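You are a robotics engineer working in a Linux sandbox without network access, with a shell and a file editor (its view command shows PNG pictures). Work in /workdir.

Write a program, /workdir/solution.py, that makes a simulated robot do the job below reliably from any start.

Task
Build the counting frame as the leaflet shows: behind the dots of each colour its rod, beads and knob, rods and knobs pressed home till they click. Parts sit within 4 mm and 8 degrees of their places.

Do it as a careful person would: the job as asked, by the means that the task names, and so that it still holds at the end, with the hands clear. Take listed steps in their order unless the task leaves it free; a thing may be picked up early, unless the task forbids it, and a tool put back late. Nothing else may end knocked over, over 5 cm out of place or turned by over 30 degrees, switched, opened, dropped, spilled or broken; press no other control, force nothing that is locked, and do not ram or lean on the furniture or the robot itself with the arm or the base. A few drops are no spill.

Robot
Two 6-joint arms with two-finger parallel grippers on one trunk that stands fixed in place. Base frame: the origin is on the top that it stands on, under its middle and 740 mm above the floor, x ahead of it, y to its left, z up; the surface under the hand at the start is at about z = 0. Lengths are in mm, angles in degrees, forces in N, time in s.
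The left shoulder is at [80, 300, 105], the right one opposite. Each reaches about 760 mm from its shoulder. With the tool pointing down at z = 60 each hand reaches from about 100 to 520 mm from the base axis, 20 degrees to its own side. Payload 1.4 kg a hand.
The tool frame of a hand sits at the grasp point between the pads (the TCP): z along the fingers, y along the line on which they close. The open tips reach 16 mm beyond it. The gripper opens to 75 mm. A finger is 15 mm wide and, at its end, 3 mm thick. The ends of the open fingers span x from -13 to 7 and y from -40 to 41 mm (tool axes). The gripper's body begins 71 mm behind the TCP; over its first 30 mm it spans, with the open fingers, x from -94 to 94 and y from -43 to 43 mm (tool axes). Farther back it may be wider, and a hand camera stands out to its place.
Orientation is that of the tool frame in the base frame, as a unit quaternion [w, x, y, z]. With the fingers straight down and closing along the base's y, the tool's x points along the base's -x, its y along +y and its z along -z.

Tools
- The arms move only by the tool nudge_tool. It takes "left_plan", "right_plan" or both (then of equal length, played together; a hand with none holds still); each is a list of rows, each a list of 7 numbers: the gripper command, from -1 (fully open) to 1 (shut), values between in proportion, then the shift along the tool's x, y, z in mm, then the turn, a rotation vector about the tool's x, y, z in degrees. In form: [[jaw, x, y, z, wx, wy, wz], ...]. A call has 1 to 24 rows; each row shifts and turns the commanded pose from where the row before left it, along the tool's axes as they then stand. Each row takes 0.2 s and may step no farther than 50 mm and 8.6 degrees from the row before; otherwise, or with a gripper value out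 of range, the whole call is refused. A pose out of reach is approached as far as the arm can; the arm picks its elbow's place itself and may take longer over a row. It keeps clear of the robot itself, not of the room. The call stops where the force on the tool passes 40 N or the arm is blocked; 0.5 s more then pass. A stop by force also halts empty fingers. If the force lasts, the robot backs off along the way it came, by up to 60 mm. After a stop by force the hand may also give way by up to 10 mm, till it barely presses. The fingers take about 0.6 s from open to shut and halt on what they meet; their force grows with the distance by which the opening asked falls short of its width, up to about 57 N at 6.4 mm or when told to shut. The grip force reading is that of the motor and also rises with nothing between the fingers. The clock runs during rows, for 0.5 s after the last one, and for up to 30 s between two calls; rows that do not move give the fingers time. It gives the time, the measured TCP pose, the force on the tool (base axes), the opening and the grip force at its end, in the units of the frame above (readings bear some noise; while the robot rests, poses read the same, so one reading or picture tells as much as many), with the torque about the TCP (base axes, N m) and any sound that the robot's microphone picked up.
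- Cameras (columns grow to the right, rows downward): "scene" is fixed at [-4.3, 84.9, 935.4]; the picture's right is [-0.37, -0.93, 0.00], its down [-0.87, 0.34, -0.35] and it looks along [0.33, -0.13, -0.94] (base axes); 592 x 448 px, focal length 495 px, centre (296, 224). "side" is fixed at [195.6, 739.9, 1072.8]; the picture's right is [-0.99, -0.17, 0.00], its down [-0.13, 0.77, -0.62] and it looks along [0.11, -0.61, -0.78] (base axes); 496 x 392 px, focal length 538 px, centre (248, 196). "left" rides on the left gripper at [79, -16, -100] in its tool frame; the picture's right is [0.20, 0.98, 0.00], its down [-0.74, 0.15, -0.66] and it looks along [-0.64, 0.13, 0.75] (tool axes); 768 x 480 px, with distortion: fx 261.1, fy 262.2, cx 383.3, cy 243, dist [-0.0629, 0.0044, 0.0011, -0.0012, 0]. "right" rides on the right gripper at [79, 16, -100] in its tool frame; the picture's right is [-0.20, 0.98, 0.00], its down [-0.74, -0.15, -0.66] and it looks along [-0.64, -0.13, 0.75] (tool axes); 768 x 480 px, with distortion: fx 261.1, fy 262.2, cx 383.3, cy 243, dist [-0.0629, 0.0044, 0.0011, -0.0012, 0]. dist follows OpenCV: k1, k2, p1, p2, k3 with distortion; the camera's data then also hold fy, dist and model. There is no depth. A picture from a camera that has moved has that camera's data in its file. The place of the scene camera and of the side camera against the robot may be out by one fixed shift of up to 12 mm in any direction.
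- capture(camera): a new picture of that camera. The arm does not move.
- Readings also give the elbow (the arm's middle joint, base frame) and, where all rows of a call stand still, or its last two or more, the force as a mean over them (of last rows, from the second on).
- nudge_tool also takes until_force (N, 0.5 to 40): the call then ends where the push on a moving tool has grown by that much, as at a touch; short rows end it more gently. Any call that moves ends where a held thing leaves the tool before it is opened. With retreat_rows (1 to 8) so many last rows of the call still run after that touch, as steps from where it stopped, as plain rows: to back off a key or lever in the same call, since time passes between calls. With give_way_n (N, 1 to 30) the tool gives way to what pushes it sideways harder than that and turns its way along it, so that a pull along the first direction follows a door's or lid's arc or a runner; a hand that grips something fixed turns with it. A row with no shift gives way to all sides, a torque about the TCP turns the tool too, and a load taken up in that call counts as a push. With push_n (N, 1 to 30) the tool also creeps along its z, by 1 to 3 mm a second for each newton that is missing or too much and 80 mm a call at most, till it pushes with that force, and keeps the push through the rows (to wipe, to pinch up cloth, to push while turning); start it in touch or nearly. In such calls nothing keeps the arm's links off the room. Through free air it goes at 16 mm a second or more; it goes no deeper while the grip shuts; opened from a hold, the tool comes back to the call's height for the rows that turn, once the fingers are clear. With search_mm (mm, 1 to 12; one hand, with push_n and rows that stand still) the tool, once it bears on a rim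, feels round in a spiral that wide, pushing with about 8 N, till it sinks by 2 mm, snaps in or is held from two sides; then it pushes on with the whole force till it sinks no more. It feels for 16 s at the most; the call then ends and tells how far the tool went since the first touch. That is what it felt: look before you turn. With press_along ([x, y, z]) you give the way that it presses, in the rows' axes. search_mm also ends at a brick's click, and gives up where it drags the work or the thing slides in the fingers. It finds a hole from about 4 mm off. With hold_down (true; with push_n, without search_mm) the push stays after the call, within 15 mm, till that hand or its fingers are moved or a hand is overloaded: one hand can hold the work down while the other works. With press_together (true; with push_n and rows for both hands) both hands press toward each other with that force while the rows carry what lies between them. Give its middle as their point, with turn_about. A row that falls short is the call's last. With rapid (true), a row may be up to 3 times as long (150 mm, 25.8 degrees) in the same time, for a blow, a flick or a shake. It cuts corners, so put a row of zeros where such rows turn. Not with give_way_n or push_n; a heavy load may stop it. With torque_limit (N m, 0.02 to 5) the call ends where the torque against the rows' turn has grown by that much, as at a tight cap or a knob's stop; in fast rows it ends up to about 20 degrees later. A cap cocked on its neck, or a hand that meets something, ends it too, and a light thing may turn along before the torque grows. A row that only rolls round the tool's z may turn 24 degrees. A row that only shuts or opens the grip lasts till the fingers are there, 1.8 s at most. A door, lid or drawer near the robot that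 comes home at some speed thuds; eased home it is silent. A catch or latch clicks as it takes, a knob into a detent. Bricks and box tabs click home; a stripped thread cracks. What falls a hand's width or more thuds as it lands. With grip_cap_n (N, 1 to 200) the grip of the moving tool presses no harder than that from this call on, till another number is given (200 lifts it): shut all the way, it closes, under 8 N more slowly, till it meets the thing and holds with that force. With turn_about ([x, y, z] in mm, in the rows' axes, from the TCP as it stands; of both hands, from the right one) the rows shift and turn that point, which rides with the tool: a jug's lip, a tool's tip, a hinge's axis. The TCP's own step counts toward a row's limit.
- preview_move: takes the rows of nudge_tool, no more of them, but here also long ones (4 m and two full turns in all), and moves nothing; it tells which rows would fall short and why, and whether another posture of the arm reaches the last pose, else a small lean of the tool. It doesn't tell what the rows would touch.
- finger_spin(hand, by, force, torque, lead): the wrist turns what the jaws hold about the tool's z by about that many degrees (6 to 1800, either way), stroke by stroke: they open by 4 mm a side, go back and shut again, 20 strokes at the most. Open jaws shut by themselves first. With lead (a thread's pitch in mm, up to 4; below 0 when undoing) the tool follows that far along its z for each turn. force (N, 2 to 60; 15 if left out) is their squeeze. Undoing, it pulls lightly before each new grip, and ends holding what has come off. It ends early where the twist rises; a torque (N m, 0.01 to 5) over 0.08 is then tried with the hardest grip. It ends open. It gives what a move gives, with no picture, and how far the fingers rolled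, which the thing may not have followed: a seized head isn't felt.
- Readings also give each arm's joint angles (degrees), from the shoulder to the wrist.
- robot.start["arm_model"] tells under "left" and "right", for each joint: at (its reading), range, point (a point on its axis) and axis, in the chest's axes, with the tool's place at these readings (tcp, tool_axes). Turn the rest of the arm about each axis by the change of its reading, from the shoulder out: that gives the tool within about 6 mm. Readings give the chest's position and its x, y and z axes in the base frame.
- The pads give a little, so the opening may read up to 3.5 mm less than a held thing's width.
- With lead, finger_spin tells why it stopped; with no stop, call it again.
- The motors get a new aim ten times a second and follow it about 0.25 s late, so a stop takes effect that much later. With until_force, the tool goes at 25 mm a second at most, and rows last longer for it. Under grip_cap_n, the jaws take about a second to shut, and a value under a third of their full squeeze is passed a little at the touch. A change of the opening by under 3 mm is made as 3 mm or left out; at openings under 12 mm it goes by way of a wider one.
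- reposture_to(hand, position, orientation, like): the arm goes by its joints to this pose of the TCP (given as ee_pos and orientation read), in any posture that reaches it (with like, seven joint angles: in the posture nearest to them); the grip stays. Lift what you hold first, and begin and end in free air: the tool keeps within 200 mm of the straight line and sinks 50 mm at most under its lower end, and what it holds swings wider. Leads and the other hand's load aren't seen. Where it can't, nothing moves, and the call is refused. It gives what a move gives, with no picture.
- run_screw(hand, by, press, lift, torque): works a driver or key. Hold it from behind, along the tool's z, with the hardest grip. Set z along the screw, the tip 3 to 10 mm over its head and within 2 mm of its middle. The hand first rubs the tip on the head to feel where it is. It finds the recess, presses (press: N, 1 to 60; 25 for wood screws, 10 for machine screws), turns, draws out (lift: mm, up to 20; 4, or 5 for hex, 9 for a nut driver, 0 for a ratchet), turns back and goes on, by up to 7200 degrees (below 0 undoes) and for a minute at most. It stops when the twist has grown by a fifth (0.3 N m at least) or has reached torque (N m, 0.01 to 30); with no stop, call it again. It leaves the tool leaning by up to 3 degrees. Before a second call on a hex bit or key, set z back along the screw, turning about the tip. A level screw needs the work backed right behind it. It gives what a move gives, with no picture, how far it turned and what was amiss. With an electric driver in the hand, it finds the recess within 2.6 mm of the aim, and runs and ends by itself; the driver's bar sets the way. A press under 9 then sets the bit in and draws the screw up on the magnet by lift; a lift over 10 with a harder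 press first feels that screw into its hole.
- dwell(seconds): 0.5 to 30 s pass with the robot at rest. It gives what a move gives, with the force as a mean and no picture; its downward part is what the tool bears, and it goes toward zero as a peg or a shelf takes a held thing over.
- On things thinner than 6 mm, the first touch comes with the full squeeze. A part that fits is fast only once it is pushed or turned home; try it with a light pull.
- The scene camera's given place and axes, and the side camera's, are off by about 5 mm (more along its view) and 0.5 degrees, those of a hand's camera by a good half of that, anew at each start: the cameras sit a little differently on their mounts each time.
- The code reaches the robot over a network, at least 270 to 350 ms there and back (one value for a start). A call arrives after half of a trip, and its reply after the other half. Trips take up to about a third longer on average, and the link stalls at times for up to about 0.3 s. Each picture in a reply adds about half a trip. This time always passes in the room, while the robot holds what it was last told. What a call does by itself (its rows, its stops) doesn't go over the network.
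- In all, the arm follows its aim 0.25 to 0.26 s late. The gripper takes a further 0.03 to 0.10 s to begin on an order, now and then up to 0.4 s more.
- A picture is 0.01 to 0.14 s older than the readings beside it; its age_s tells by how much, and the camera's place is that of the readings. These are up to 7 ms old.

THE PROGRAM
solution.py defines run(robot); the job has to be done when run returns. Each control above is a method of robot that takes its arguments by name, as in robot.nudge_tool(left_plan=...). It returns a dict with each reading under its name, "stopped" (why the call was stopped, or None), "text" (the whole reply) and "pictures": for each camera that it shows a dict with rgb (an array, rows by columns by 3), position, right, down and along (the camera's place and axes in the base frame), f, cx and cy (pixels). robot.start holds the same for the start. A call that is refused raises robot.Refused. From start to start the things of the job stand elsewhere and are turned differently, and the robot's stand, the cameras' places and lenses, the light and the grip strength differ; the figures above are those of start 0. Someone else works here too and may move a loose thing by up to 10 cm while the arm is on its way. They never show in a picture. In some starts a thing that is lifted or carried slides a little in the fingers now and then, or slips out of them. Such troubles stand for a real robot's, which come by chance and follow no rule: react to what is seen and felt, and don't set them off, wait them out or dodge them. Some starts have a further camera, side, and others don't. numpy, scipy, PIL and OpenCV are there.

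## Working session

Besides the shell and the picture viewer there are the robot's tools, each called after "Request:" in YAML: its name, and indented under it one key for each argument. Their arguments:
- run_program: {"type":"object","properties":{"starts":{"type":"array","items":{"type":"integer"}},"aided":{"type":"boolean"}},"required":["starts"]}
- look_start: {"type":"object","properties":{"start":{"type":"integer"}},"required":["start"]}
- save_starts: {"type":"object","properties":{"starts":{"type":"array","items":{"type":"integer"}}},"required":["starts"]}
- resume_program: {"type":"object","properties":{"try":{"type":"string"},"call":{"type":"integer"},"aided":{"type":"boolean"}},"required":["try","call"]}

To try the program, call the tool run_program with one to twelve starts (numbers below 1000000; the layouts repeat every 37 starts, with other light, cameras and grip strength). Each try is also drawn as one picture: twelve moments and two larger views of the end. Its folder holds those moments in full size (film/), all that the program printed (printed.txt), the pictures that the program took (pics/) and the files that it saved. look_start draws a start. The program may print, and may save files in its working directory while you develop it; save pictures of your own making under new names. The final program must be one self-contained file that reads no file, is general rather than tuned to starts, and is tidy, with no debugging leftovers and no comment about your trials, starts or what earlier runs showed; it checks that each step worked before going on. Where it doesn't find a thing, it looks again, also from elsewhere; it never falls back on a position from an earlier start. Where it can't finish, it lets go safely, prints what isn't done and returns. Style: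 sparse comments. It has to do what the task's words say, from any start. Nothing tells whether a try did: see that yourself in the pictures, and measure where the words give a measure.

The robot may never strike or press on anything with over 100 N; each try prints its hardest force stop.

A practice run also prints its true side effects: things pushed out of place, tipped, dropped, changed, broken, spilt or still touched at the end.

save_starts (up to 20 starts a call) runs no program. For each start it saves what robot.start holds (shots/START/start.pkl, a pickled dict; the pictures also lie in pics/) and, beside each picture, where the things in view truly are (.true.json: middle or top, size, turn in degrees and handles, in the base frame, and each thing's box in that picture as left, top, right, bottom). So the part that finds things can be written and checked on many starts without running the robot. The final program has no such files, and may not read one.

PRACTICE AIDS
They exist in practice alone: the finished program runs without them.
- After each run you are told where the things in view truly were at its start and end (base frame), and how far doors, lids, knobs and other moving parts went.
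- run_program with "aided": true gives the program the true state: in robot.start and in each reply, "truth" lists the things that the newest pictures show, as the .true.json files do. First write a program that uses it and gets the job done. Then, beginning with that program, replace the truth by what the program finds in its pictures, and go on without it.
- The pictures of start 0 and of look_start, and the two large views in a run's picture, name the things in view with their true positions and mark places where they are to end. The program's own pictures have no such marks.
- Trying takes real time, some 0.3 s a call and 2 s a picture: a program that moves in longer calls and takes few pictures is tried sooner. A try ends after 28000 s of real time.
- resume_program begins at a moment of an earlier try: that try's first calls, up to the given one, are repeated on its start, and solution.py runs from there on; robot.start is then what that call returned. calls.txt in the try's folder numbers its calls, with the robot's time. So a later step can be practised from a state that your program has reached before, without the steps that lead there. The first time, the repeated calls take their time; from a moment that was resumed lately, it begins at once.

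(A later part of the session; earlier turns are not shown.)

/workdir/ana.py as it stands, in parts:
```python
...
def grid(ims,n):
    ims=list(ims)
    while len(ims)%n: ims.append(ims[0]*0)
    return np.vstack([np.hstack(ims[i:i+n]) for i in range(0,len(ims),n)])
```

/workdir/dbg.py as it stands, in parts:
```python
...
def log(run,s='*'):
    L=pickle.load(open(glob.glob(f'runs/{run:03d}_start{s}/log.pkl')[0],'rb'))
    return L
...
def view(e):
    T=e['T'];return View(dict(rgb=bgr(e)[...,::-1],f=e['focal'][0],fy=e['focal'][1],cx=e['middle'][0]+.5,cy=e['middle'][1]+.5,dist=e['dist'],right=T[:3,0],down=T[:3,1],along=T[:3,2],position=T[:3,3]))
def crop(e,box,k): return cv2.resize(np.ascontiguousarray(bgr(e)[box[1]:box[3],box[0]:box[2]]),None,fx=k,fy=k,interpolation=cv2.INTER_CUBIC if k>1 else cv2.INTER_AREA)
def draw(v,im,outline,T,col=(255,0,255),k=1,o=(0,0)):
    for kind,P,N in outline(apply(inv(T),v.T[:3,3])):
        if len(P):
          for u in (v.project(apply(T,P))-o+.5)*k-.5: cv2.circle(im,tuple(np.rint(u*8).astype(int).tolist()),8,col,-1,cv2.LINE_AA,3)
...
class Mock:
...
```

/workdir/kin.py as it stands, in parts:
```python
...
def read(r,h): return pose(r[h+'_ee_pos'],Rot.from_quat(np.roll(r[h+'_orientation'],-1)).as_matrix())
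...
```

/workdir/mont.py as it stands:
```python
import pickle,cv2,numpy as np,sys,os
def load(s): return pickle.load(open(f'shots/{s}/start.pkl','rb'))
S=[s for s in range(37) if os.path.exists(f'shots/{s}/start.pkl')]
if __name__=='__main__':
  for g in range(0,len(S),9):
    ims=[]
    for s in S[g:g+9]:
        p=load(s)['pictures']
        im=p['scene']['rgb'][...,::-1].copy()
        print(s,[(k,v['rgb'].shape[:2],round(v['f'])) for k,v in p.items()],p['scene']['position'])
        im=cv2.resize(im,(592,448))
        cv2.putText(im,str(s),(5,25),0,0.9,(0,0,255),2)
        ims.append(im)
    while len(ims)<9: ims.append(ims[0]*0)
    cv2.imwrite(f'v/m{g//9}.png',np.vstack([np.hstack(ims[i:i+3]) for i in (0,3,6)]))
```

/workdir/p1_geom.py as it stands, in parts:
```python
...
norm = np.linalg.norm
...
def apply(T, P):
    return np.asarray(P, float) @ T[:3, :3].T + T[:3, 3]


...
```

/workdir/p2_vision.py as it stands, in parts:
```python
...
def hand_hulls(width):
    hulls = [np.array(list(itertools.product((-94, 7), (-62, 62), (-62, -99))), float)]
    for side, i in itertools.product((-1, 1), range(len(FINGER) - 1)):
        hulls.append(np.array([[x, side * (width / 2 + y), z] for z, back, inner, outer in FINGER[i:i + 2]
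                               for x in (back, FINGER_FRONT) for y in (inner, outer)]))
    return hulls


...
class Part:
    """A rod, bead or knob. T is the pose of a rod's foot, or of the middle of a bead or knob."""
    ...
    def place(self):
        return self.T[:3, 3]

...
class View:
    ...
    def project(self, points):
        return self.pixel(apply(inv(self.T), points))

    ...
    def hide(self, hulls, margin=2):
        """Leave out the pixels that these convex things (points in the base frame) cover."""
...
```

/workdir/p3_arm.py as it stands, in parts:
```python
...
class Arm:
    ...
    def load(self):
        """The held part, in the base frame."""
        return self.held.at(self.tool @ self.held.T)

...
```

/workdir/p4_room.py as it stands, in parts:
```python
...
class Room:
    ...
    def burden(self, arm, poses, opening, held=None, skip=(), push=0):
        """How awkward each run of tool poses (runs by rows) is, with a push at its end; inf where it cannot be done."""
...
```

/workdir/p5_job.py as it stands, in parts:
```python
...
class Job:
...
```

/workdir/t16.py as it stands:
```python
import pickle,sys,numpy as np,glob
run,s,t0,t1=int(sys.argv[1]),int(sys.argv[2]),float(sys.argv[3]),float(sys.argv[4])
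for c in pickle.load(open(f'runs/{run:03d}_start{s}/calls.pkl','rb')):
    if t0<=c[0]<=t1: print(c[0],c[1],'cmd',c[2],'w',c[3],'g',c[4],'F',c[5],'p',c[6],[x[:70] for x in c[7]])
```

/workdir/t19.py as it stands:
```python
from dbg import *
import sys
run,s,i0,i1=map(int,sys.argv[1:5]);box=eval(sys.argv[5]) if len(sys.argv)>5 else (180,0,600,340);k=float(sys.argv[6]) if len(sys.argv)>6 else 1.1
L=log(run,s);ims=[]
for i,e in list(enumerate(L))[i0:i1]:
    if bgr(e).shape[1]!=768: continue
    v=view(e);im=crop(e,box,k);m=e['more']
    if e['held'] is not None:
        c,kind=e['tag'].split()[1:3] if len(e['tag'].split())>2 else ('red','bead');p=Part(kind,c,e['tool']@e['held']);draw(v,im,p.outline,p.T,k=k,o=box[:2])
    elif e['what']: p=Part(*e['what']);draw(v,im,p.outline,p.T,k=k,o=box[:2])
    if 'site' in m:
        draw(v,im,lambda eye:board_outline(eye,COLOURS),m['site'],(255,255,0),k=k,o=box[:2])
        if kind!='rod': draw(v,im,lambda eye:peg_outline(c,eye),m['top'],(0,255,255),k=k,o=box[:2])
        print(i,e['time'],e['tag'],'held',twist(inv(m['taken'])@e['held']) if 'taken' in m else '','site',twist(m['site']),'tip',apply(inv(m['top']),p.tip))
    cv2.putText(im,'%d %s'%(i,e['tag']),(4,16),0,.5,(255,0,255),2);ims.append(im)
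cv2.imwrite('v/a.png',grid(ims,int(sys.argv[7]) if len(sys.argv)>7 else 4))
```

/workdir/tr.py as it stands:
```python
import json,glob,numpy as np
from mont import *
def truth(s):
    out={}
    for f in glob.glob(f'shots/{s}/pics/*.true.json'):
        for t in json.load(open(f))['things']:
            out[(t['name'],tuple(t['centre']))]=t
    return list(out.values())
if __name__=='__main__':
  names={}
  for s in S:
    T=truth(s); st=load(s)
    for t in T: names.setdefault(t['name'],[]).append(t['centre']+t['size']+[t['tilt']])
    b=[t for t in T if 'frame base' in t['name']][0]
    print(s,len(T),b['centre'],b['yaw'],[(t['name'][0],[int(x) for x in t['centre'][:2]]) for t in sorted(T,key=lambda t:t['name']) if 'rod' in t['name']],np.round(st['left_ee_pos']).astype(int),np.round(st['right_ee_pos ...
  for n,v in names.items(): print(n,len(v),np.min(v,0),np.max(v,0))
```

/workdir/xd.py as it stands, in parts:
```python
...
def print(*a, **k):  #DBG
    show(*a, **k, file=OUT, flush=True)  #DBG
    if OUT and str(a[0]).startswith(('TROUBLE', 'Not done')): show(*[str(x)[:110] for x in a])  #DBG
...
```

View /workdir/v/a.png

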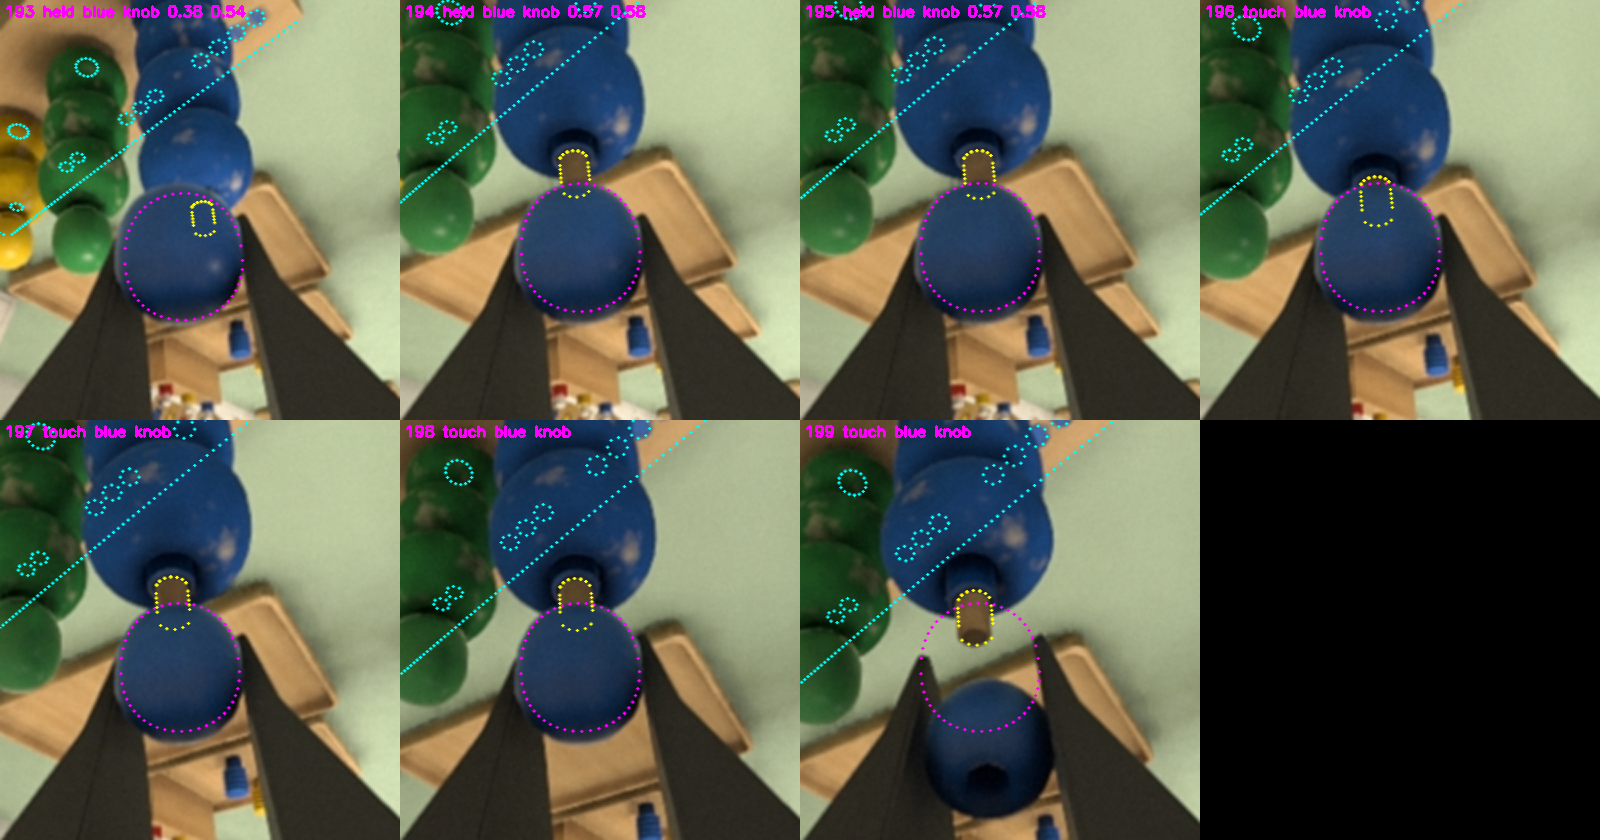

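```bash
cd /workdir && cat > t25.py <<'E'
import sys
run=int(sys.argv[1])
for s in sys.argv[2:]:
    print('---',s)
    for b in open(f'runs/{run:03d}_start{s}/debug.txt').read().split('\n== ')[1:]:
        if 'TROUBLE' in b:
            L=[' '.join(l.split())[:110] for l in b.split('\n') if not l.startswith(('  peg','stock','  board')) and 'head pan' not in l]
            print(' ; '.join(L[:26]))
E
python3 t25.py 30 11 12 16; python3 t16.py 30 10 650 668;  python3 t16.py 30 10 1200 1260; grep -h -A1 "^shut" runs/030*/debug.txt | grep -E "^(shut|more)" | awk '{w=$(NF-2); g=$NF; if (w>30) printf "%s%s/%s ", ($1=="more"?">":""), w, g}'
```

```text
--- 11
blue bead right burden 6 tilt 25 1042.0 [214.9 -13.8 22. ] ; seen [-2.9 -2.1 2.6] 0.97 1.0 ; seen [ 0. -0.3 0.5] 0.92 1.0 ; seen [0.3 0.2 0.1] 0.94 0.88 ; shut [ 2.5 -0.5 4.6] p [212. -15.7 28.6] F [-2.2, -1.0, 0.4] w 41.3 g 1.5 ; more p [212.1 -15.7 28.6] F [-0.6, -0.9, 1.4] w 37.0 g 6.1 ; held [-1.6 0.2 -1. ] 2.1503306350687874e-05 ; fit burden 2 yaw 30 [ 50.7 -26.2 100.1 81.7 -8.5 -18.9] ; hover [0.2 0.4 1.6] ; hover [ 0.1 -0.3 -0.5] ; thread [ 4. 1. -3.9] ; TROUBLE the blue bead does not go on its rod 1091.8 127
blue bead right burden 7 tilt 25 1241.7 [359. -14.1 22. ] ; seen [-1.5 -0.8 1.4] 0.97 1.0 ; seen [-0.8 -0. 0.7] 0.98 1.0 ; seen [-0.3 0.4 0.4] 0.93 0.92 ; seen [ 0.2 -0. 0. ] 0.98 0.9 ; shut [ 2.8 -0. 5.1] p [358.7 -13.3 30.7] F [-4.7, -2.2, 0.0] w 37.2 g 5.0 ; held [0.9 0. 0.2] 2.309680854177243e-05 ; fit burden 2 yaw 30 [ 51. -25. 98.5 83.3 -8.9 -19.6] ; hover [-0.2 0.6 -0.7] ; hover [-0.4 -0.3 -0.2] ; thread [ 4.9 0.1 -3.2] ; TROUBLE the blue bead does not go on its rod 1289.9 158
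--- 12
blue bead right burden 14 tilt 30 1147.2 [399.1 73.6 22. ] ; seen [ 0.2 -4.9 1. ] 0.95 1.0 ; seen [ 0. -0.5 0.3] 0.92 1.0 ; seen [-0.4 -0.5 0.5] 0.96 0.87 ; seen [0.3 0.4 0.6] 0.96 0.88 ; seen [-0.2 -0.2 -0.2] 0.96 0.87 ; !! 1173.7 ['stopped in row 4 (right hand): the held thing left the tool; the commanded pose is now the measure ; TROUBLE the right arm was stopped: stopped in row 4 (right hand): the held thing left the tool; the commanded 
blue bead right burden 18 tilt 35 1320.9 [400.2 72. 22. ] ; seen [-1.1 -2.5 2. ] 1.0 1.0 ; seen [-0.2 -0.5 -0.1] 0.98 1.0 ; seen [-1.1 0.6 0.1] 0.9 0.87 ; seen [ 0.2 -0.3 0.4] 0.86 0.85 ; seen [ 0. -0.2 -0.1] 0.91 0.92 ; seen [-0.7 0.7 0.1] 0.85 0.92 ; TROUBLE something keeps the fingers from the blue bead 1351.2 165
blue bead right burden 19 tilt 30 1422.8 [395.9 71.5 22. ] ; seen [ 2.7 -3.2 1.7] 0.93 1.0 ; seen [-0.1 -0.4 -0.1] 0.88 1.0 ; seen [ 0.3 -0.5 -0.1] 0.88 0.95 ; TROUBLE something keeps the fingers from the blue bead 1445.5 177
--- 16
blue bead right burden 5 tilt 25 1124.5 [260.7 200. 22. ] ; seen [ 1.5 -1.2 0.4] 0.95 1.0 ; seen [ 0.3 -1.1 -0.7] 0.95 1.0 ; seen [-0.6 -0.5 -0.6] 0.92 0.87 ; seen [-0. 0.5 0.3] 0.94 0.83 ; seen [ 0. -0.3 0.8] 0.9 0.87 ; seen [-0.2 -0.2 -0.4] 0.92 1.0 ; TROUBLE something keeps the fingers from the blue bead 1154.7 123
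blue bead right burden 6 tilt 25 1229.7 [262.2 201.7 22. ] ; seen [ 0.6 -4.2 0.3] 0.95 1.0 ; seen [-0.7 -0.4 -0.7] 0.9 1.0 ; seen [-0.1 -0. -0.8] 0.85 0.87 ; seen [0.5 0.2 0.9] 0.84 0.85 ; seen [-0.1 -0.4 0.2] 0.83 0.9 ; seen [-0. -0.2 -0.8] 0.84 0.92 ; TROUBLE something keeps the fingers from the blue bead 1264.5 138
blue bead left burden 13 tilt 30 1536.1 [183.8 216.1 22. ] ; seen [ 1.3 -3. -1.4] 1.0 1.0 ; seen [-0.8 -0. -0.8] 0.98 1.0 ; seen [-0.9 -0.6 0.2] 0.89 0.88 ; shut [2.7 0. 3.7] p [183.5 213.3 23.4] F [-1.0, -0.6, 2.0] w 34.7 g 4.3 ; held [-1.7 -0.6 -0.2] 1.774550860219912e-05 ; fit burden 0 yaw -50 [-56.1 14.9 63.5 72.5 3.4 5.4] ; hover [-0.9 -0.8 -3. ] ; hover [-0.1 -1.1 -1.1] ; thread [6.4 0.5 0.6] ; TROUBLE the blue bead does not go on its rod 1594.1 187
652.2 right cmd 57.0 w 56.6 g 0.0 F [2.3, 1.9, 0.8] p [359.8, 185.4, 59.5] []
655.6 right cmd 57.0 w 56.6 g 0.1 F [4.7, 6.2, 1.2] p [359.8, 187.9, 35.6] []
657.8 right cmd 57.0 w 56.6 g 0.0 F [-0.5, 0.1, 1.5] p [359.9, 188.2, 34.9] []
660.2 right cmd 57.0 w 56.6 g 0.1 F [1.7, 2.7, 2.4] p [358.8, 186.7, 29.0] []
662.1 right cmd 57.0 w 56.6 g 0.2 F [-0.6, 0.6, 0.6] p [360.0, 184.1, 25.9] []
665.5 right cmd 57.0 w 56.6 g 0.1 F [-5.2, -7.3, -1.0] p [359.9, 182.4, 50.2] []
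1202.8 left cmd 57.0 w 57.0 g 0.1 F [-0.2, -0.3, 2.3] p [427.5, 183.9, 69.0] []
1206.2 left cmd 57.0 w 57.0 g 0.0 F [-1.2, 0.2, 1.7] p [432.4, 181.7, 40.2] []
1210.1 left cmd 0 w 40.3 g 2.1 F [-0.9, -0.6, 0.2] p [432.4, 181.2, 38.2] []
1213.3 left cmd 0 w 40.3 g 2.0 F [-0.5, -0.5, -4.3] p [431.3, 181.5, 68.0] []
1220.1 left cmd 0 w 40.3 g 1.7 F [-5.1, 2.1, -7.3] p [405.7, 55.4, 248.8] []
1222.9 left cmd 0 w 40.3 g 1.8 F [-5.6, 4.1, -9.3] p [363.8, 25.7, 315.2] []
1226.1 left cmd 0 w 40.3 g 2.0 F [-5.9, 7.8, -8.6] p [327.3, -62.1, 274.5] []
1229.0 left cmd 0 w 40.3 g 1.8 F [-5.5, 5.7, -5.2] p [337.8, -79.7, 213.3] []
1234.9 left cmd 0 w 40.3 g 1.5 F [4.8, -3.8, 0.6] p [356.8, -117.0, 199.0] []
1238.0 left cmd 0 w 40.3 g 1.3 F [-3.2, 3.9, -3.5] p [362.0, -125.7, 215.6] []
1244.8 left cmd 0 w 35.8 g 5.2 F [3.7, -4.2, 2.7] p [335.4, -94.4, 176.7] []
1246.4 left cmd 0 w 35.8 g 4.6 F [-0.2, 1.0, -0.6] p [333.6, -92.2, 170.4] []
1249.4 left cmd 0 w 35.8 g 5.0 F [0.4, -0.2, -1.5] p [333.5, -92.2, 170.4] []
1252.5 left cmd 0 w 35.8 g 5.1 F [4.4, -5.1, 1.1] p [326.3, -82.4, 222.5] ['left hand out of reach, approached as far as the arm can: row 8 (row 8']
1256.2 left cmd 0 w 35.8 g 4.7 F [4.7, -3.8, 3.8] p [354.8, 27.5, 230.7] []
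41.3/2.0 36.8/4.5 36.5/4.2 39.4/2.5 40.6/1.5 >36.8/5.6 40.3/2.1 40.3/1.6 >36.5/5.2 37.4/3.3 40.3/2.2 41.8/1.7 41.8/1.1 42.0/1.5 39.8/3.3 41.0/1.3 40.8/2.3 41.3/1.5 37.2/5.0 37.2/5.0 37.0/5.0 40.3/2.9 36.3/4.6 40.6/1.9 32.3/8.2 36.6/4.9 40.6/1.8 37.0/2.7 36.3/4.8 38.0/3.1 39.6/1.8 37.6/3.5 37.8/3.6 41.3/2.0 37.4/3.0 38.2/3.1 38.2/3.0 37.4/3.3 44.1/1.3 >38.6/2.9 39.0/1.6 >35.5/5.4 40.6/1.8 36.7/3.7 40.3/2.2 40.0/1.9 37.6/3.7 41.4/1.9 40.1/2.1 36.5/5.5 36.5/4.7 41.4/2.5 41.8/1.1 >35.8/6.0 40.3/1.4 >40.3/2.6 40.6/2.2 37.1/5.4 44.1/1.5 >39.4/3.1 40.6/2.1 38.6/4.3 37.4/5.1 40.2/1.8 37.8/3.3 37.1/4.0 34.7/4.3 37.8/2.6 40.1/1.8 39.8/1.8 38.2/3.7 37.4/2.4 40.1/1.8 37.9/2.6 35.8/4.5 40.8/1.7 >36.5/4.3 40.3/1.9 40.1/1.9 38.4/3.1 40.3/1.4 >36.2/5.3 
```

```bash
cd /workdir && python3 t19.py 30 11 123 127 "(270,60,510,320)" 1.6 4 | cut -c1-200; cp v/a.png v/b.png; python3 t19.py 30 16 183 187 "(270,60,510,320)" 1.6 4 | cut -c1-200; cp v/a.png v/c.png; python3 t19.py 30 10 136 140 "(270,60,510,320)" 1.6 4 | cut -c1-200; python3 -c "
import cv2,numpy as np
cv2.imwrite('v/a.png',np.vstack([cv2.imread('v/%s.png'%k) for k in 'bca']))"
```

```text
123 1078.3 held blue bead 1.00 0.55 held [ 0.46  0.29  1.83 -0.   -0.   -0.  ] site [ 287.65 -189.65    0.27   -0.68   -1.62  161.07] tip [ 1.08  0.72 22.49]
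124 1080.9 held blue bead 1.00 0.55 held [ 0.55  0.32  1.78 -0.   -0.   -0.  ] site [ 287.79 -190.06   -0.47   -0.66   -1.65  161.11] tip [ 0.19 -0.43 13.62]
125 1083.5 held blue bead 1.00 0.55 held [ 0.6   0.22  1.82 -0.   -0.   -0.  ] site [ 287.47 -190.08   -0.53   -0.59   -1.79  161.14] tip [-0.3   0.16  5.47]
126 1087.5 held blue bead 0.82 0.55 held [ 0.84  0.09  1.65  0.   -0.   -0.  ] site [ 288.36 -190.42   -1.65   -1.4    -1.89  160.59] tip [-1.84 -3.69 -3.93]
183 1578.9 held blue bead 0.85 0.57 held [-0.08 -0.86 -1.96 -0.   -0.    0.  ] site [220.1  -38.19  -0.27  -0.58   0.72 -20.96] tip [-52.68  26.46  28.  ]
184 1583.9 held blue bead 0.87 0.63 held [-1.44 -1.12 -5.28 -0.   -0.    0.  ] site [219.43 -37.41   0.56  -0.64   0.64 -20.65] tip [-1.15 -0.28  9.02]
185 1586.0 held blue bead 0.89 0.62 held [-1.54 -1.14 -5.23 -0.   -0.    0.  ] site [219.68 -38.06   1.47  -0.72   0.57 -20.48] tip [-0.62 -0.86  4.88]
186 1589.6 held blue bead 0.95 0.65 held [ 0.5  -0.85 -5.96 -0.    0.    0.  ] site [218.67 -37.42   0.33  -0.69   0.61 -20.65] tip [ 5.81 -2.74  0.57]
136 1229.0 held green bead 0.97 0.55 held [ 1.04  0.48  1.52  0.   -0.    0.  ] site [ 363.98 -114.57   -1.38    0.43    0.57   90.49] tip [28.8  12.52 24.69]
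137 1234.9 held green bead 0.97 0.55 held [ 0.91  0.33  1.54  0.   -0.    0.  ] site [ 365.06 -117.61    3.25    0.49    0.58   90.57] tip [-5.38 -6.69  5.03]
138 1238.0 held green bead 0.97 0.55 held [ 1.12  0.41  1.5   0.   -0.    0.  ] site [ 362.95 -117.37    3.49    0.51    0.52   90.44] tip [-15.86 -14.36  19.66]
139 1246.4 held green bead 0.41 0.62 held [-2.36 -0.33 -3.78  0.   -0.    0.  ] site [ 363.58 -115.92   -0.11    0.17    0.43   90.52] tip [ 23.39  20.01 -20.72]
```

View /workdir/v/a.png

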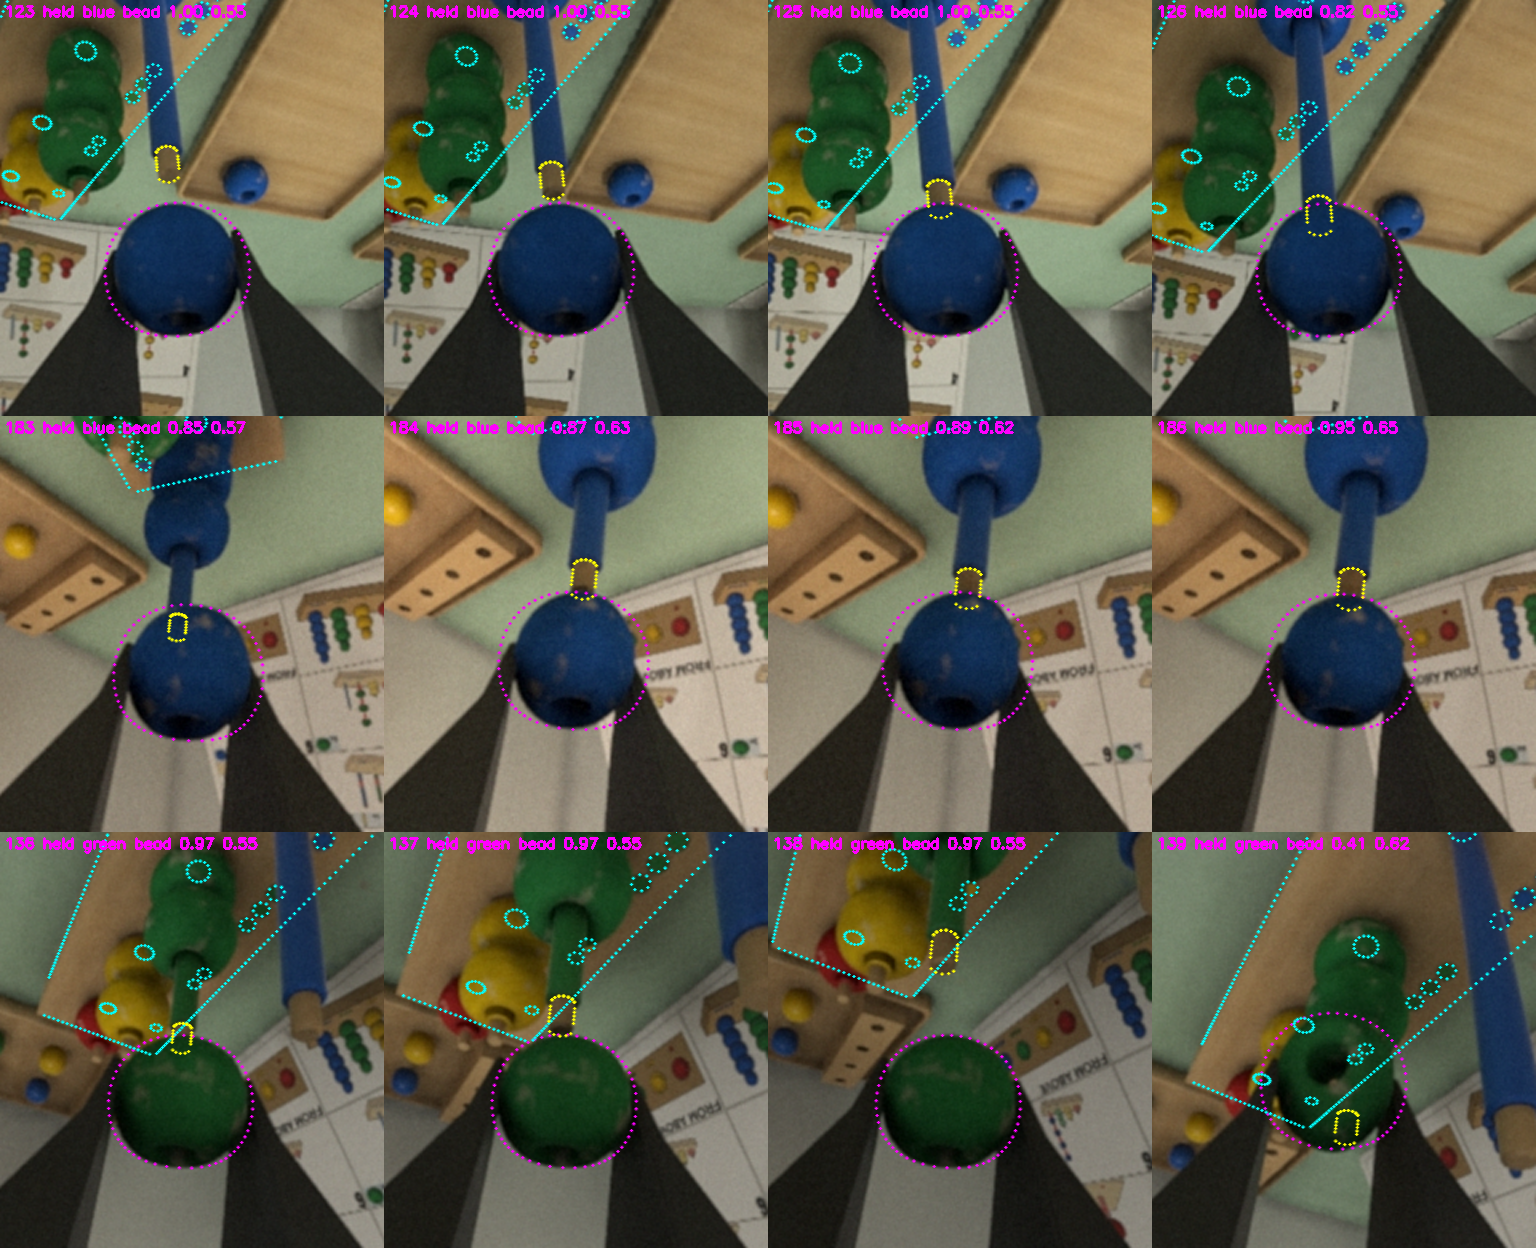

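```bash
cd /workdir && python3 - <<'E'
from dbg import *
np.set_printoptions(precision=2,suppress=True,linewidth=200)
for c in pickle.load(open('runs/030_start10/calls.pkl','rb')):
    if 1225<c[0]<1253 or 1395<c[0]<1408 or 1644<c[0]<1658: print(c[0],'read',c[8],'lag',c[10]-c[8],c[5],c[7])
m=Mock(10).start['arm_model']['left'];print(m['range'],m['at'])
k=Job(Mock(10)).arms[0].kin;print(k.links,k.shoulder,k.centre, np.degrees(np.arctan2(k.links[:2,0],k.links[:2,2])))
E
grep -n "^board" runs/030_start10/debug.txt | cut -c1-200; grep "board \[" runs/030_start10/debug.txt | cut -c1-220
```

```text
1226.1 read [-51.46  24.48  44.29  73.42 -10.03 -16.45] lag [-0.28  0.35 -0.25  0.26  0.19 -0.46] [-5.9, 7.8, -8.6] []
1229.0 read [-51.63  32.6   44.12  73.33 -10.58 -16.84] lag [-0.06  0.27  0.65 -0.29  0.02 -0.03] [-5.5, 5.7, -5.2] []
1234.9 read [-52.63  46.53  23.82  78.08  -9.97 -15.27] lag [-0.18 -0.35  0.52  2.16  0.06  0.28] [4.8, -3.8, 0.6] []
1238.0 read [-52.65  47.25  19.8   77.2  -10.25 -15.07] lag [-0.22  1.67 -0.51  5.42 -0.33  0.12] [-3.2, 3.9, -3.5] []
1244.8 read [-52.91  43.35  32.86  80.46 -10.2  -14.87] lag [-0.05  2.05 -3.69 -2.68 -0.39 -0.08] [3.7, -4.2, 2.7] []
1246.4 read [-52.9   43.43  34.02  80.57 -10.29 -14.95] lag [-0.06  2.43 -4.74 -2.79 -0.31  0.  ] [-0.2, 1.0, -0.6] []
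1249.4 read [-52.91  43.39  34.09  80.54 -10.28 -14.94] lag [-0.05  2.46 -4.8  -2.76 -0.31 -0.01] [0.4, -0.2, -1.5] []
1252.5 read [-52.95  37.76  32.15  82.21 -10.11 -14.91] lag [ -0.01 -12.93   2.51  -2.07  -0.49  -0.04] [4.4, -5.1, 1.1] ['left hand out of reach, approached as far as the arm can: row 8 (row 8: joint 4 at its end (1 is at the shoulder); short by 12.0 mm and 1.0 degrees)']
1397.4 read [-50.52  39.95  35.84  74.34 -21.32 -35.1 ] lag [-0.17 -1.59  2.44 -2.03  0.03  0.48] [5.5, -6.0, 3.8] []
1401.5 read [-50.83  41.29  37.25  70.09 -22.02 -34.8 ] lag [ 0.09  1.6  -0.77  3.7   0.73  0.16] [-7.7, 7.1, -6.0] []
1407.8 read [-50.89  43.96  30.72  73.89 -21.87 -34.85] lag [ 0.15  3.17 -5.91  3.99  0.2   0.21] [-5.6, 6.2, -5.1] []
1646.4 read [-51.66  35.61  42.08  68.92 -16.47 -24.99] lag [-0.01 -0.61  0.72 -0.97 -0.47  0.39] [5.7, -5.4, 3.8] []
1649.0 read [-51.32  35.09  45.03  66.56 -16.95 -25.03] lag [ 0.26 -1.02  0.76 -0.62  0.03  0.38] [3.6, -3.8, 2.2] []
1653.1 read [-51.11  35.81  45.43  64.93 -17.3  -24.6 ] lag [ 0.26  1.79  0.71  1.15  0.12 -0.05] [-1.7, 1.7, 2.1] []
1657.3 read [-51.06  37.77  40.09  68.19 -17.33 -24.7 ] lag [ 0.13  1.21 -1.63  1.54  0.15  0.04] [-5.5, 5.7, -4.4] []
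[[-148.0, 173.0], [-88.0, 118.0], [0.0, 0.0], [2.0, 175.0], [-88.0, 88.0], [2.0, 178.0], [-118.0, 118.0]] [0.47, 24.75, 0.0, 78.51, 76.93, 89.55, 0.61]
[[ -0.04   0.   264.04]
 [245.08   0.    60.01]
 [ -0.04  -0.   -74.07]] [ 20.   0. 105.] [ -44.06   -0.   -166.29] [-0.01 76.24]
left 135 5 right 143 10 board [13.   8.8  2.5] res [0.4 1.6 2.  1.7 2.7 0.2 1.2 1.3 0.4 0.6]
right 186 5 left 149 10 board [2.8 0.7 0.4] res [1.1 2.3 2.2 2.9 2.4 0.8 1.8 1.9 0.3 0.7 1.6 0.6 5.  2.4 0.6 1.1 0.8 3.3 1.5 3.4]
```

```bash
cd /workdir && cat > t26.py <<'E'
import re,glob,sys,numpy as np
np.set_printoptions(precision=1,suppress=True,linewidth=200)
run=int(sys.argv[1]);R=[]
for d in sorted(glob.glob(f'runs/{run:03d}_start*/debug.txt')):
    for blk in open(d).read().split('\n== ')[1:]:
        h=blk.split('\n')[0].split()
        if h[1]!='bead': continue
        f=lambda p:[np.array(x.split(),float) for x in re.findall(p,blk)]
        ho,th,dn,q=f(r'hover \[(.*?)\]'),f(r'thread \[(.*?)\]'),f(r'down \[(.*?)\]'),f(r'fit burden.*?\[(.*?)\]')
        if th: R.append(np.r_[ho[0],ho[-1],th[0],dn[0] if dn else [np.nan]*3,q[0][2],float(h[6])])
R=np.array(R);ok=~np.isnan(R[:,9])
for n,i in (('hover1',0),('hover2',3),('thread',6),('down',9)):
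    print(n,*[np.percentile(R[ok,i+k],[0,10,50,90,100]) for k in range(3)])
print('elbow',np.percentile(R[:,12],[0,5,10,50,90]),'tilt',np.percentile(R[:,13],[0,10,50,90,100]),len(R),ok.sum())
print(R[R[:,12]<60])
E
python3 t26.py 30; grep -h painted runs/030*/debug.txt | awk '{print $NF}' | sort -n | head -12 | tr '\n' ' '; cat t6.py
```

```text
hover1 [-3.3 -1.7 -0.2  1.3  2.8] [-4.  -1.5 -0.4  1.6  2.5] [-2.7 -1.4  0.1  1.3  4.4]
hover2 [-1.7 -0.7  0.3  1.4  1.6] [-1.6 -1.   0.   1.   1.4] [-3.8 -1.2  0.2  2.1  3.8]
thread [-1.6  0.   1.3  2.8  4.7] [-1.7 -1.2  0.   1.   2. ] [-14.2 -11.1  -8.5  -6.3  -4. ]
down [-2.2 -1.1  0.   0.9  7.5] [-1.2 -0.9  0.1  0.8  1.4] [-1.8 -1.3  0.1  2.  10.9]
elbow [ 31.9  57.1  62.6  81.8 103.4] tilt [ 5. 15. 20. 30. 35.] 71 65
[[  7.3   4.5  -7.   19.7   8.2  13.7 -28.7 -11.1 -20.7   nan   nan   nan  43.6  25. ]
 [ -1.8   1.4  -1.9  -1.3  -0.2   1.9  17.3   5.8  -2.3   nan   nan   nan  40.4  30. ]
 [ -1.   -2.4   3.3   1.6  -1.9   1.4   7.7   1.7   4.2   nan   nan   nan  31.9  30. ]
 [  1.3  -3.4   2.3  -0.8  -0.2  -3.8   1.5   0.5  -8.    0.1  -0.7  -1.4  58.   30. ]
 [  0.3  -1.6   0.2  -0.5   0.8   3.8   0.7  -1.4 -11.5   0.4  -0.1   0.4  59.3  20. ]
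 [ -0.7   2.4   0.1  -0.3  -1.   -1.5   1.9  -0.6  -8.3  -0.1   0.4   0.2  56.3  30. ]]
0.88 0.89 0.9 0.92 0.93 0.93 0.93 0.93 0.93 0.94 0.94 0.94 from dbg import *
from tr import truth,load,S
import sys,time
def mock(s):
    class R: start=load(s)
    J=Job(R);T=truth(s);b=[t for t in T if 'frame base' in t['name']][0];room=J.room;room.back=0
    J.set_board(flat(*b['centre'][:2],b['yaw']));c={t['name']:np.array(t['centre']) for t in T}
    if not('yellow rod' in c and 'green rod' in c or 'yellow rod' in c and 'red rod' in c): return None
    y=c['yellow rod'];d=(c['red rod']-y)/2 if 'red rod' in c else (c['green rod']-y)/3;d[2]=0
    L=[Part('rod',k,pose([*(y+d*i)[:2],9])) for i,k in enumerate(('yellow','blue','red','green'))]
    L+=[Part('bead',t['name'].split()[0],pose(t['centre'])) for t in T if 'bead' in t['name']]
    u=unit(d);w=np.cross(u,UP)
    for k,(i,j) in dict(yellow=(32,70),green=(32,137),blue=(112,70),red=(112,137)).items(): L.append(Part('knob',k,pose([*(y+u*i+w*j)[:2],19.6])))
    v=View(R.start['pictures']['scene']);f=spot_board(v,J.board_outline)
    if f: v.T=shifted(v.T,room.board[:3,3]-f.T[:3,3])
    room.right=spot_wall(v,room.board)
    if room.right<-790: room.right=0
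    import io
    with contextlib.redirect_stdout(io.StringIO()): J.take_stock([(1,p) for p in L])
    fits=[spot_tray([v],np.mean([p.place for p in room.loose if (p.place[1]-room.board[1,3])*side>0],0)) for side in (1,-1)]
    room.trays=[on_table(f.T) for f in fits if f]
    for a in J.arms: a.read=Arm.PARK.copy()
    return J
if __name__=='__main__':
  for s in list(S)[int(sys.argv[1])::2]:
    J=mock(s)
    if not J: continue
    out=[];t0=time.time()
    for st in J.steps:
        try:
            o=J.choose(st);p=o.part
            if o.burden>22: out.append('%s%s:%s%d(%d)%s'%(st.colour[0],st.kind[0],o.arm.side[0],round(angle(o.R[:,2],-UP)),o.burden,('via%d'%o.rise) if o.via else ''))
        except Trouble as e:
            out.append(st.colour[0]+st.kind[0]+':NONE');p=[p for p in J.room.loose if p.name==st.name][0]
        J.room.loose.remove(p);J.room.fitted.append(st)
    print(s,len(J.room.trays),'%ds'%(time.time()-t0),*out)
```

```bash
cd /workdir && cat > t27.py <<'E'
from dbg import *
import sys
np.set_printoptions(precision=1,suppress=True,linewidth=200)
for run in map(int,sys.argv[1:]):
  for d in sorted(glob.glob(f'runs/{run:03d}_start*/log.pkl')):
    L=pickle.load(open(d,'rb'));seq=[];out=[];n=0
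    for i,e in enumerate(L):
        if e['tag'].startswith('held'): seq.append((i,e))
        else:
            if len(seq)>=4 and L[seq[0][0]-1]['tag'].startswith('part'):
                n+=1;H=np.array([x['held'][:3,3] for _,x in seq[:4]]);D=np.diff(H,axis=0);k=norm(D,axis=1).argmax()
                if norm(D[k])>2.8: out.append('%d %s %d%s'%(seq[k+1][0],''.join(w[0] for w in seq[0][1]['tag'].split()[1:3]),k,D[k][[0,2]]))
            seq=[]
    print(d[5:16],n,*out,sep=' | ')
E
python3 t27.py 25 30
```

```text
025_start1/ | 7 | 44 yr 1[ 3.6 -0.1]
025_start18 | 4
025_start2/ | 4
025_start29 | 4 | 20 br 0[ 4.5 -2.3] | 63 rr 2[ 3.  -0.5]
025_start34 | 5 | 22 gr 1[-3.9  0.1]
025_start5/ | 4
025_start8/ | 5 | 37 yr 2[ 1.3 -2.9]
030_start10 | 11
030_start11 | 20
030_start12 | 18 | 21 gr 0[-2.3  3.7]
030_start14 | 21 | 65 yb 0[1.8 3.7]
030_start15 | 18 | 39 rr 0[-3.3  0.3] | 79 gb 0[1.7 4.2]
030_start16 | 19 | 13 br 1[-7.3  1.6] | 40 rr 1[ 3.3 -0.8] | 184 bb 1[2.8 2.2] | 251 bk 1[3.4 0.6]
030_start19 | 18 | 40 rr 1[-1.4  2.5]
030_start9/ | 2 | 21 gr 0[-0.8  6.8]
```

```bash
cd /workdir && cat > t28.py <<'E'
from dbg import *
ims=[]
for s,idx in ((14,(192,193,194)),(15,(186,188,177)),(16,(249,251,213)),(19,(198,185,176))):
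    L=log(30,s)
    for i in idx:
        while not L[i]['tag'].startswith('held'): i+=1
        e=L[i];v=view(e);p=Part(*e['what']);u=v.project(p.place[None])[0].astype(int);box=(u[0]-45,u[1]-48,u[0]+45,u[1]+48)
        v=v.hide([apply(e['tool'],P) for P in hand_hulls(e['width'])],3)
        a=crop(e,box,2.6);m=np.dstack([v.maps[p.colour]*255,v.maps[p.colour]*255,np.maximum(v.maps[p.colour],(1-v.clear)*.5)*255]).astype(np.uint8)
        b=cv2.resize(m[box[1]:box[3],box[0]:box[2]],None,fx=2.6,fy=2.6)
        draw(v,b,p.outline,p.T,k=2.6,o=box[:2]);cv2.putText(a,'%d/%d'%(s,i),(4,14),0,.5,(255,0,255),1);ims+=[a,b]
cv2.imwrite('v/a.png',grid(ims,6))
E
python3 t28.py
```

```text
(no output)
```

View /workdir/v/a.png

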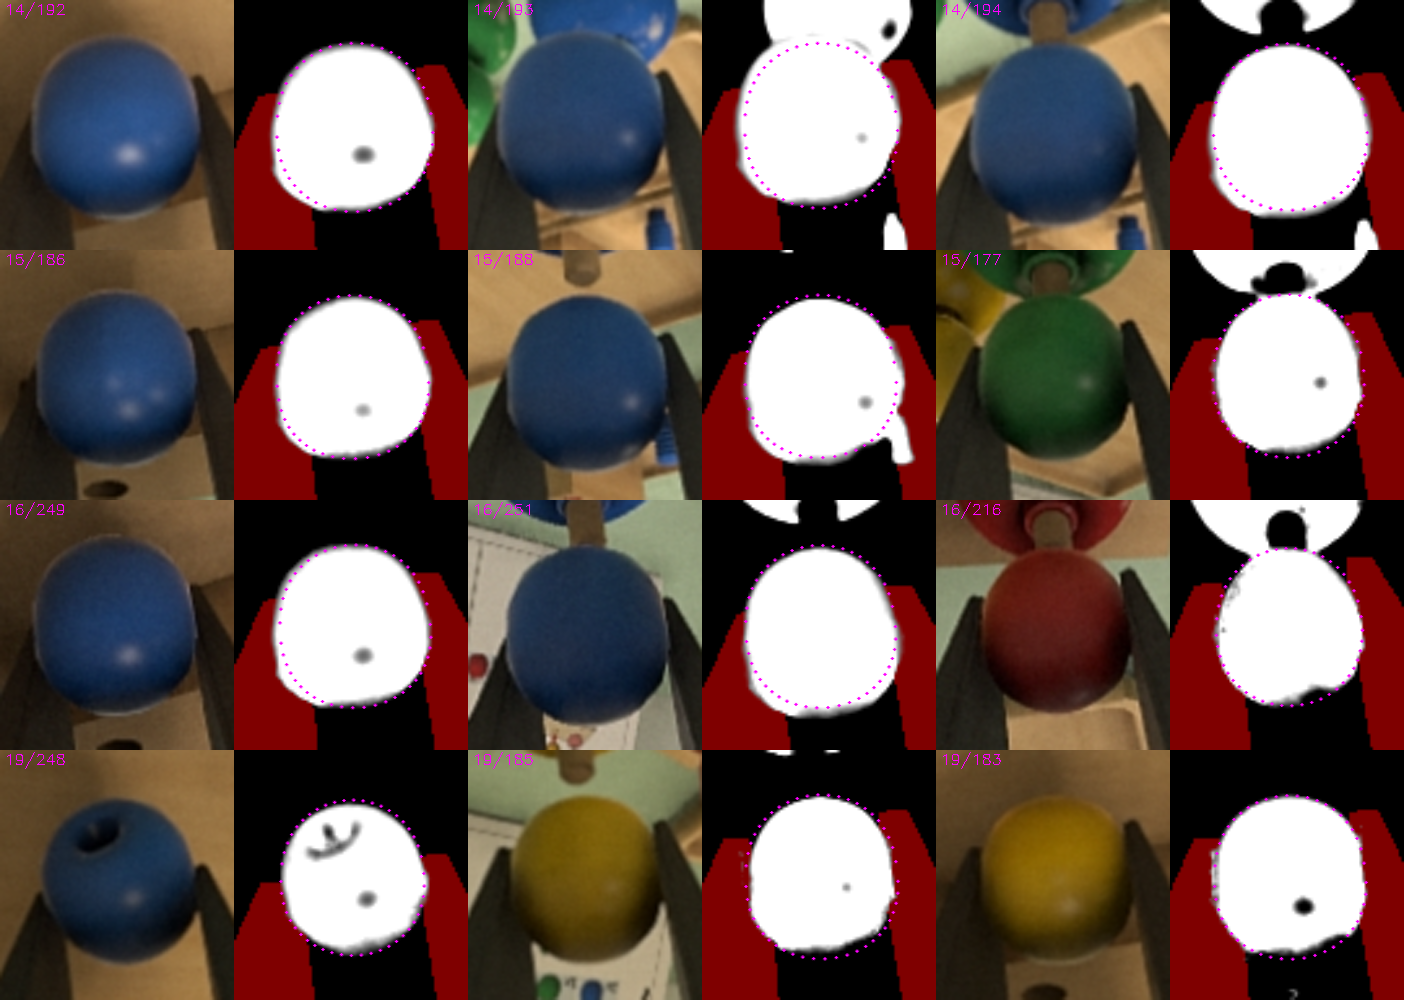

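```bash
cd /workdir && python3 - <<'E'
from tr import truth
for s in (14,15,0):
    for t in truth(s):
        if 'knob' in t['name'] or ('bead' in t['name'] and s==0): print(s,{k:t[k] for k in t if k in('name','size','centre')})
E
grep -h -A9 "^== .* knob" runs/030*/debug.txt | grep -E "^==|^shut" | awk '/^==/{c=$2} /^shut/{printf "%s %s/%s; ", c, $(NF-2), $NF}'
```

```text
14 {'name': 'red knob', 'centre': [288.0, -368.0, 20.0], 'size': [29.0, 29.0, 29.0]}
14 {'name': 'yellow knob', 'centre': [355.0, -288.0, 20.0], 'size': [29.0, 29.0, 29.0]}
15 {'name': 'red knob', 'centre': [322.0, -349.0, 20.0], 'size': [29.0, 29.0, 29.0]}
15 {'name': 'yellow knob', 'centre': [392.0, -271.0, 20.0], 'size': [29.0, 29.0, 29.0]}
0 {'name': 'red dough bead', 'centre': [396.0, 277.0, 22.0], 'size': [45.0, 45.0, 34.0]}
0 {'name': 'yellow dough bead', 'centre': [270.0, -212.0, 22.0], 'size': [45.0, 45.0, 34.0]}
0 {'name': 'yellow dough bead', 'centre': [249.0, 270.0, 22.0], 'size': [45.0, 45.0, 34.0]}
0 {'name': 'green dough bead', 'centre': [323.0, 271.0, 22.0], 'size': [45.0, 45.0, 34.0]}
0 {'name': 'green dough bead', 'centre': [471.0, 277.0, 22.0], 'size': [45.0, 45.0, 34.0]}
0 {'name': 'green dough bead', 'centre': [274.0, -290.0, 22.0], 'size': [45.0, 45.0, 34.0]}
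0 {'name': 'blue dough bead', 'centre': [248.0, 187.0, 22.0], 'size': [45.0, 45.0, 34.0]}
0 {'name': 'blue dough bead', 'centre': [326.0, 188.0, 22.0], 'size': [45.0, 45.0, 34.0]}
0 {'name': 'blue dough bead', 'centre': [470.0, 196.0, 22.0], 'size': [45.0, 45.0, 34.0]}
0 {'name': 'blue dough bead', 'centre': [397.0, 194.0, 22.0], 'size': [45.0, 45.0, 34.0]}
0 {'name': 'red knob', 'centre': [346.0, -292.0, 20.0], 'size': [29.0, 29.0, 29.0]}
0 {'name': 'yellow knob', 'centre': [413.0, -212.0, 20.0], 'size': [29.0, 29.0, 29.0]}
red 27.7/59.7; yellow 27.7/60.5; green 27.7/59.7; blue 27.4/59.8; red 28.1/54.3; yellow 28.1/53.4; green 28.1/53.7; blue 27.7/54.4; blue 27.3/53.9; blue 27.3/54.0; blue 27.7/54.1; red 27.5/58.8; yellow 27.4/59.0; green 27.4/59.2; blue 27.5/59.4; red 27.7/53.3; yellow 28.1/52.7; green 27.3/53.3; blue 27.3/53.0; red 27.6/52.9; yellow 27.8/52.9; green 27.8/53.0; blue 0.0/40.4; blue 28.1/53.0; blue 28.1/53.1; 
```

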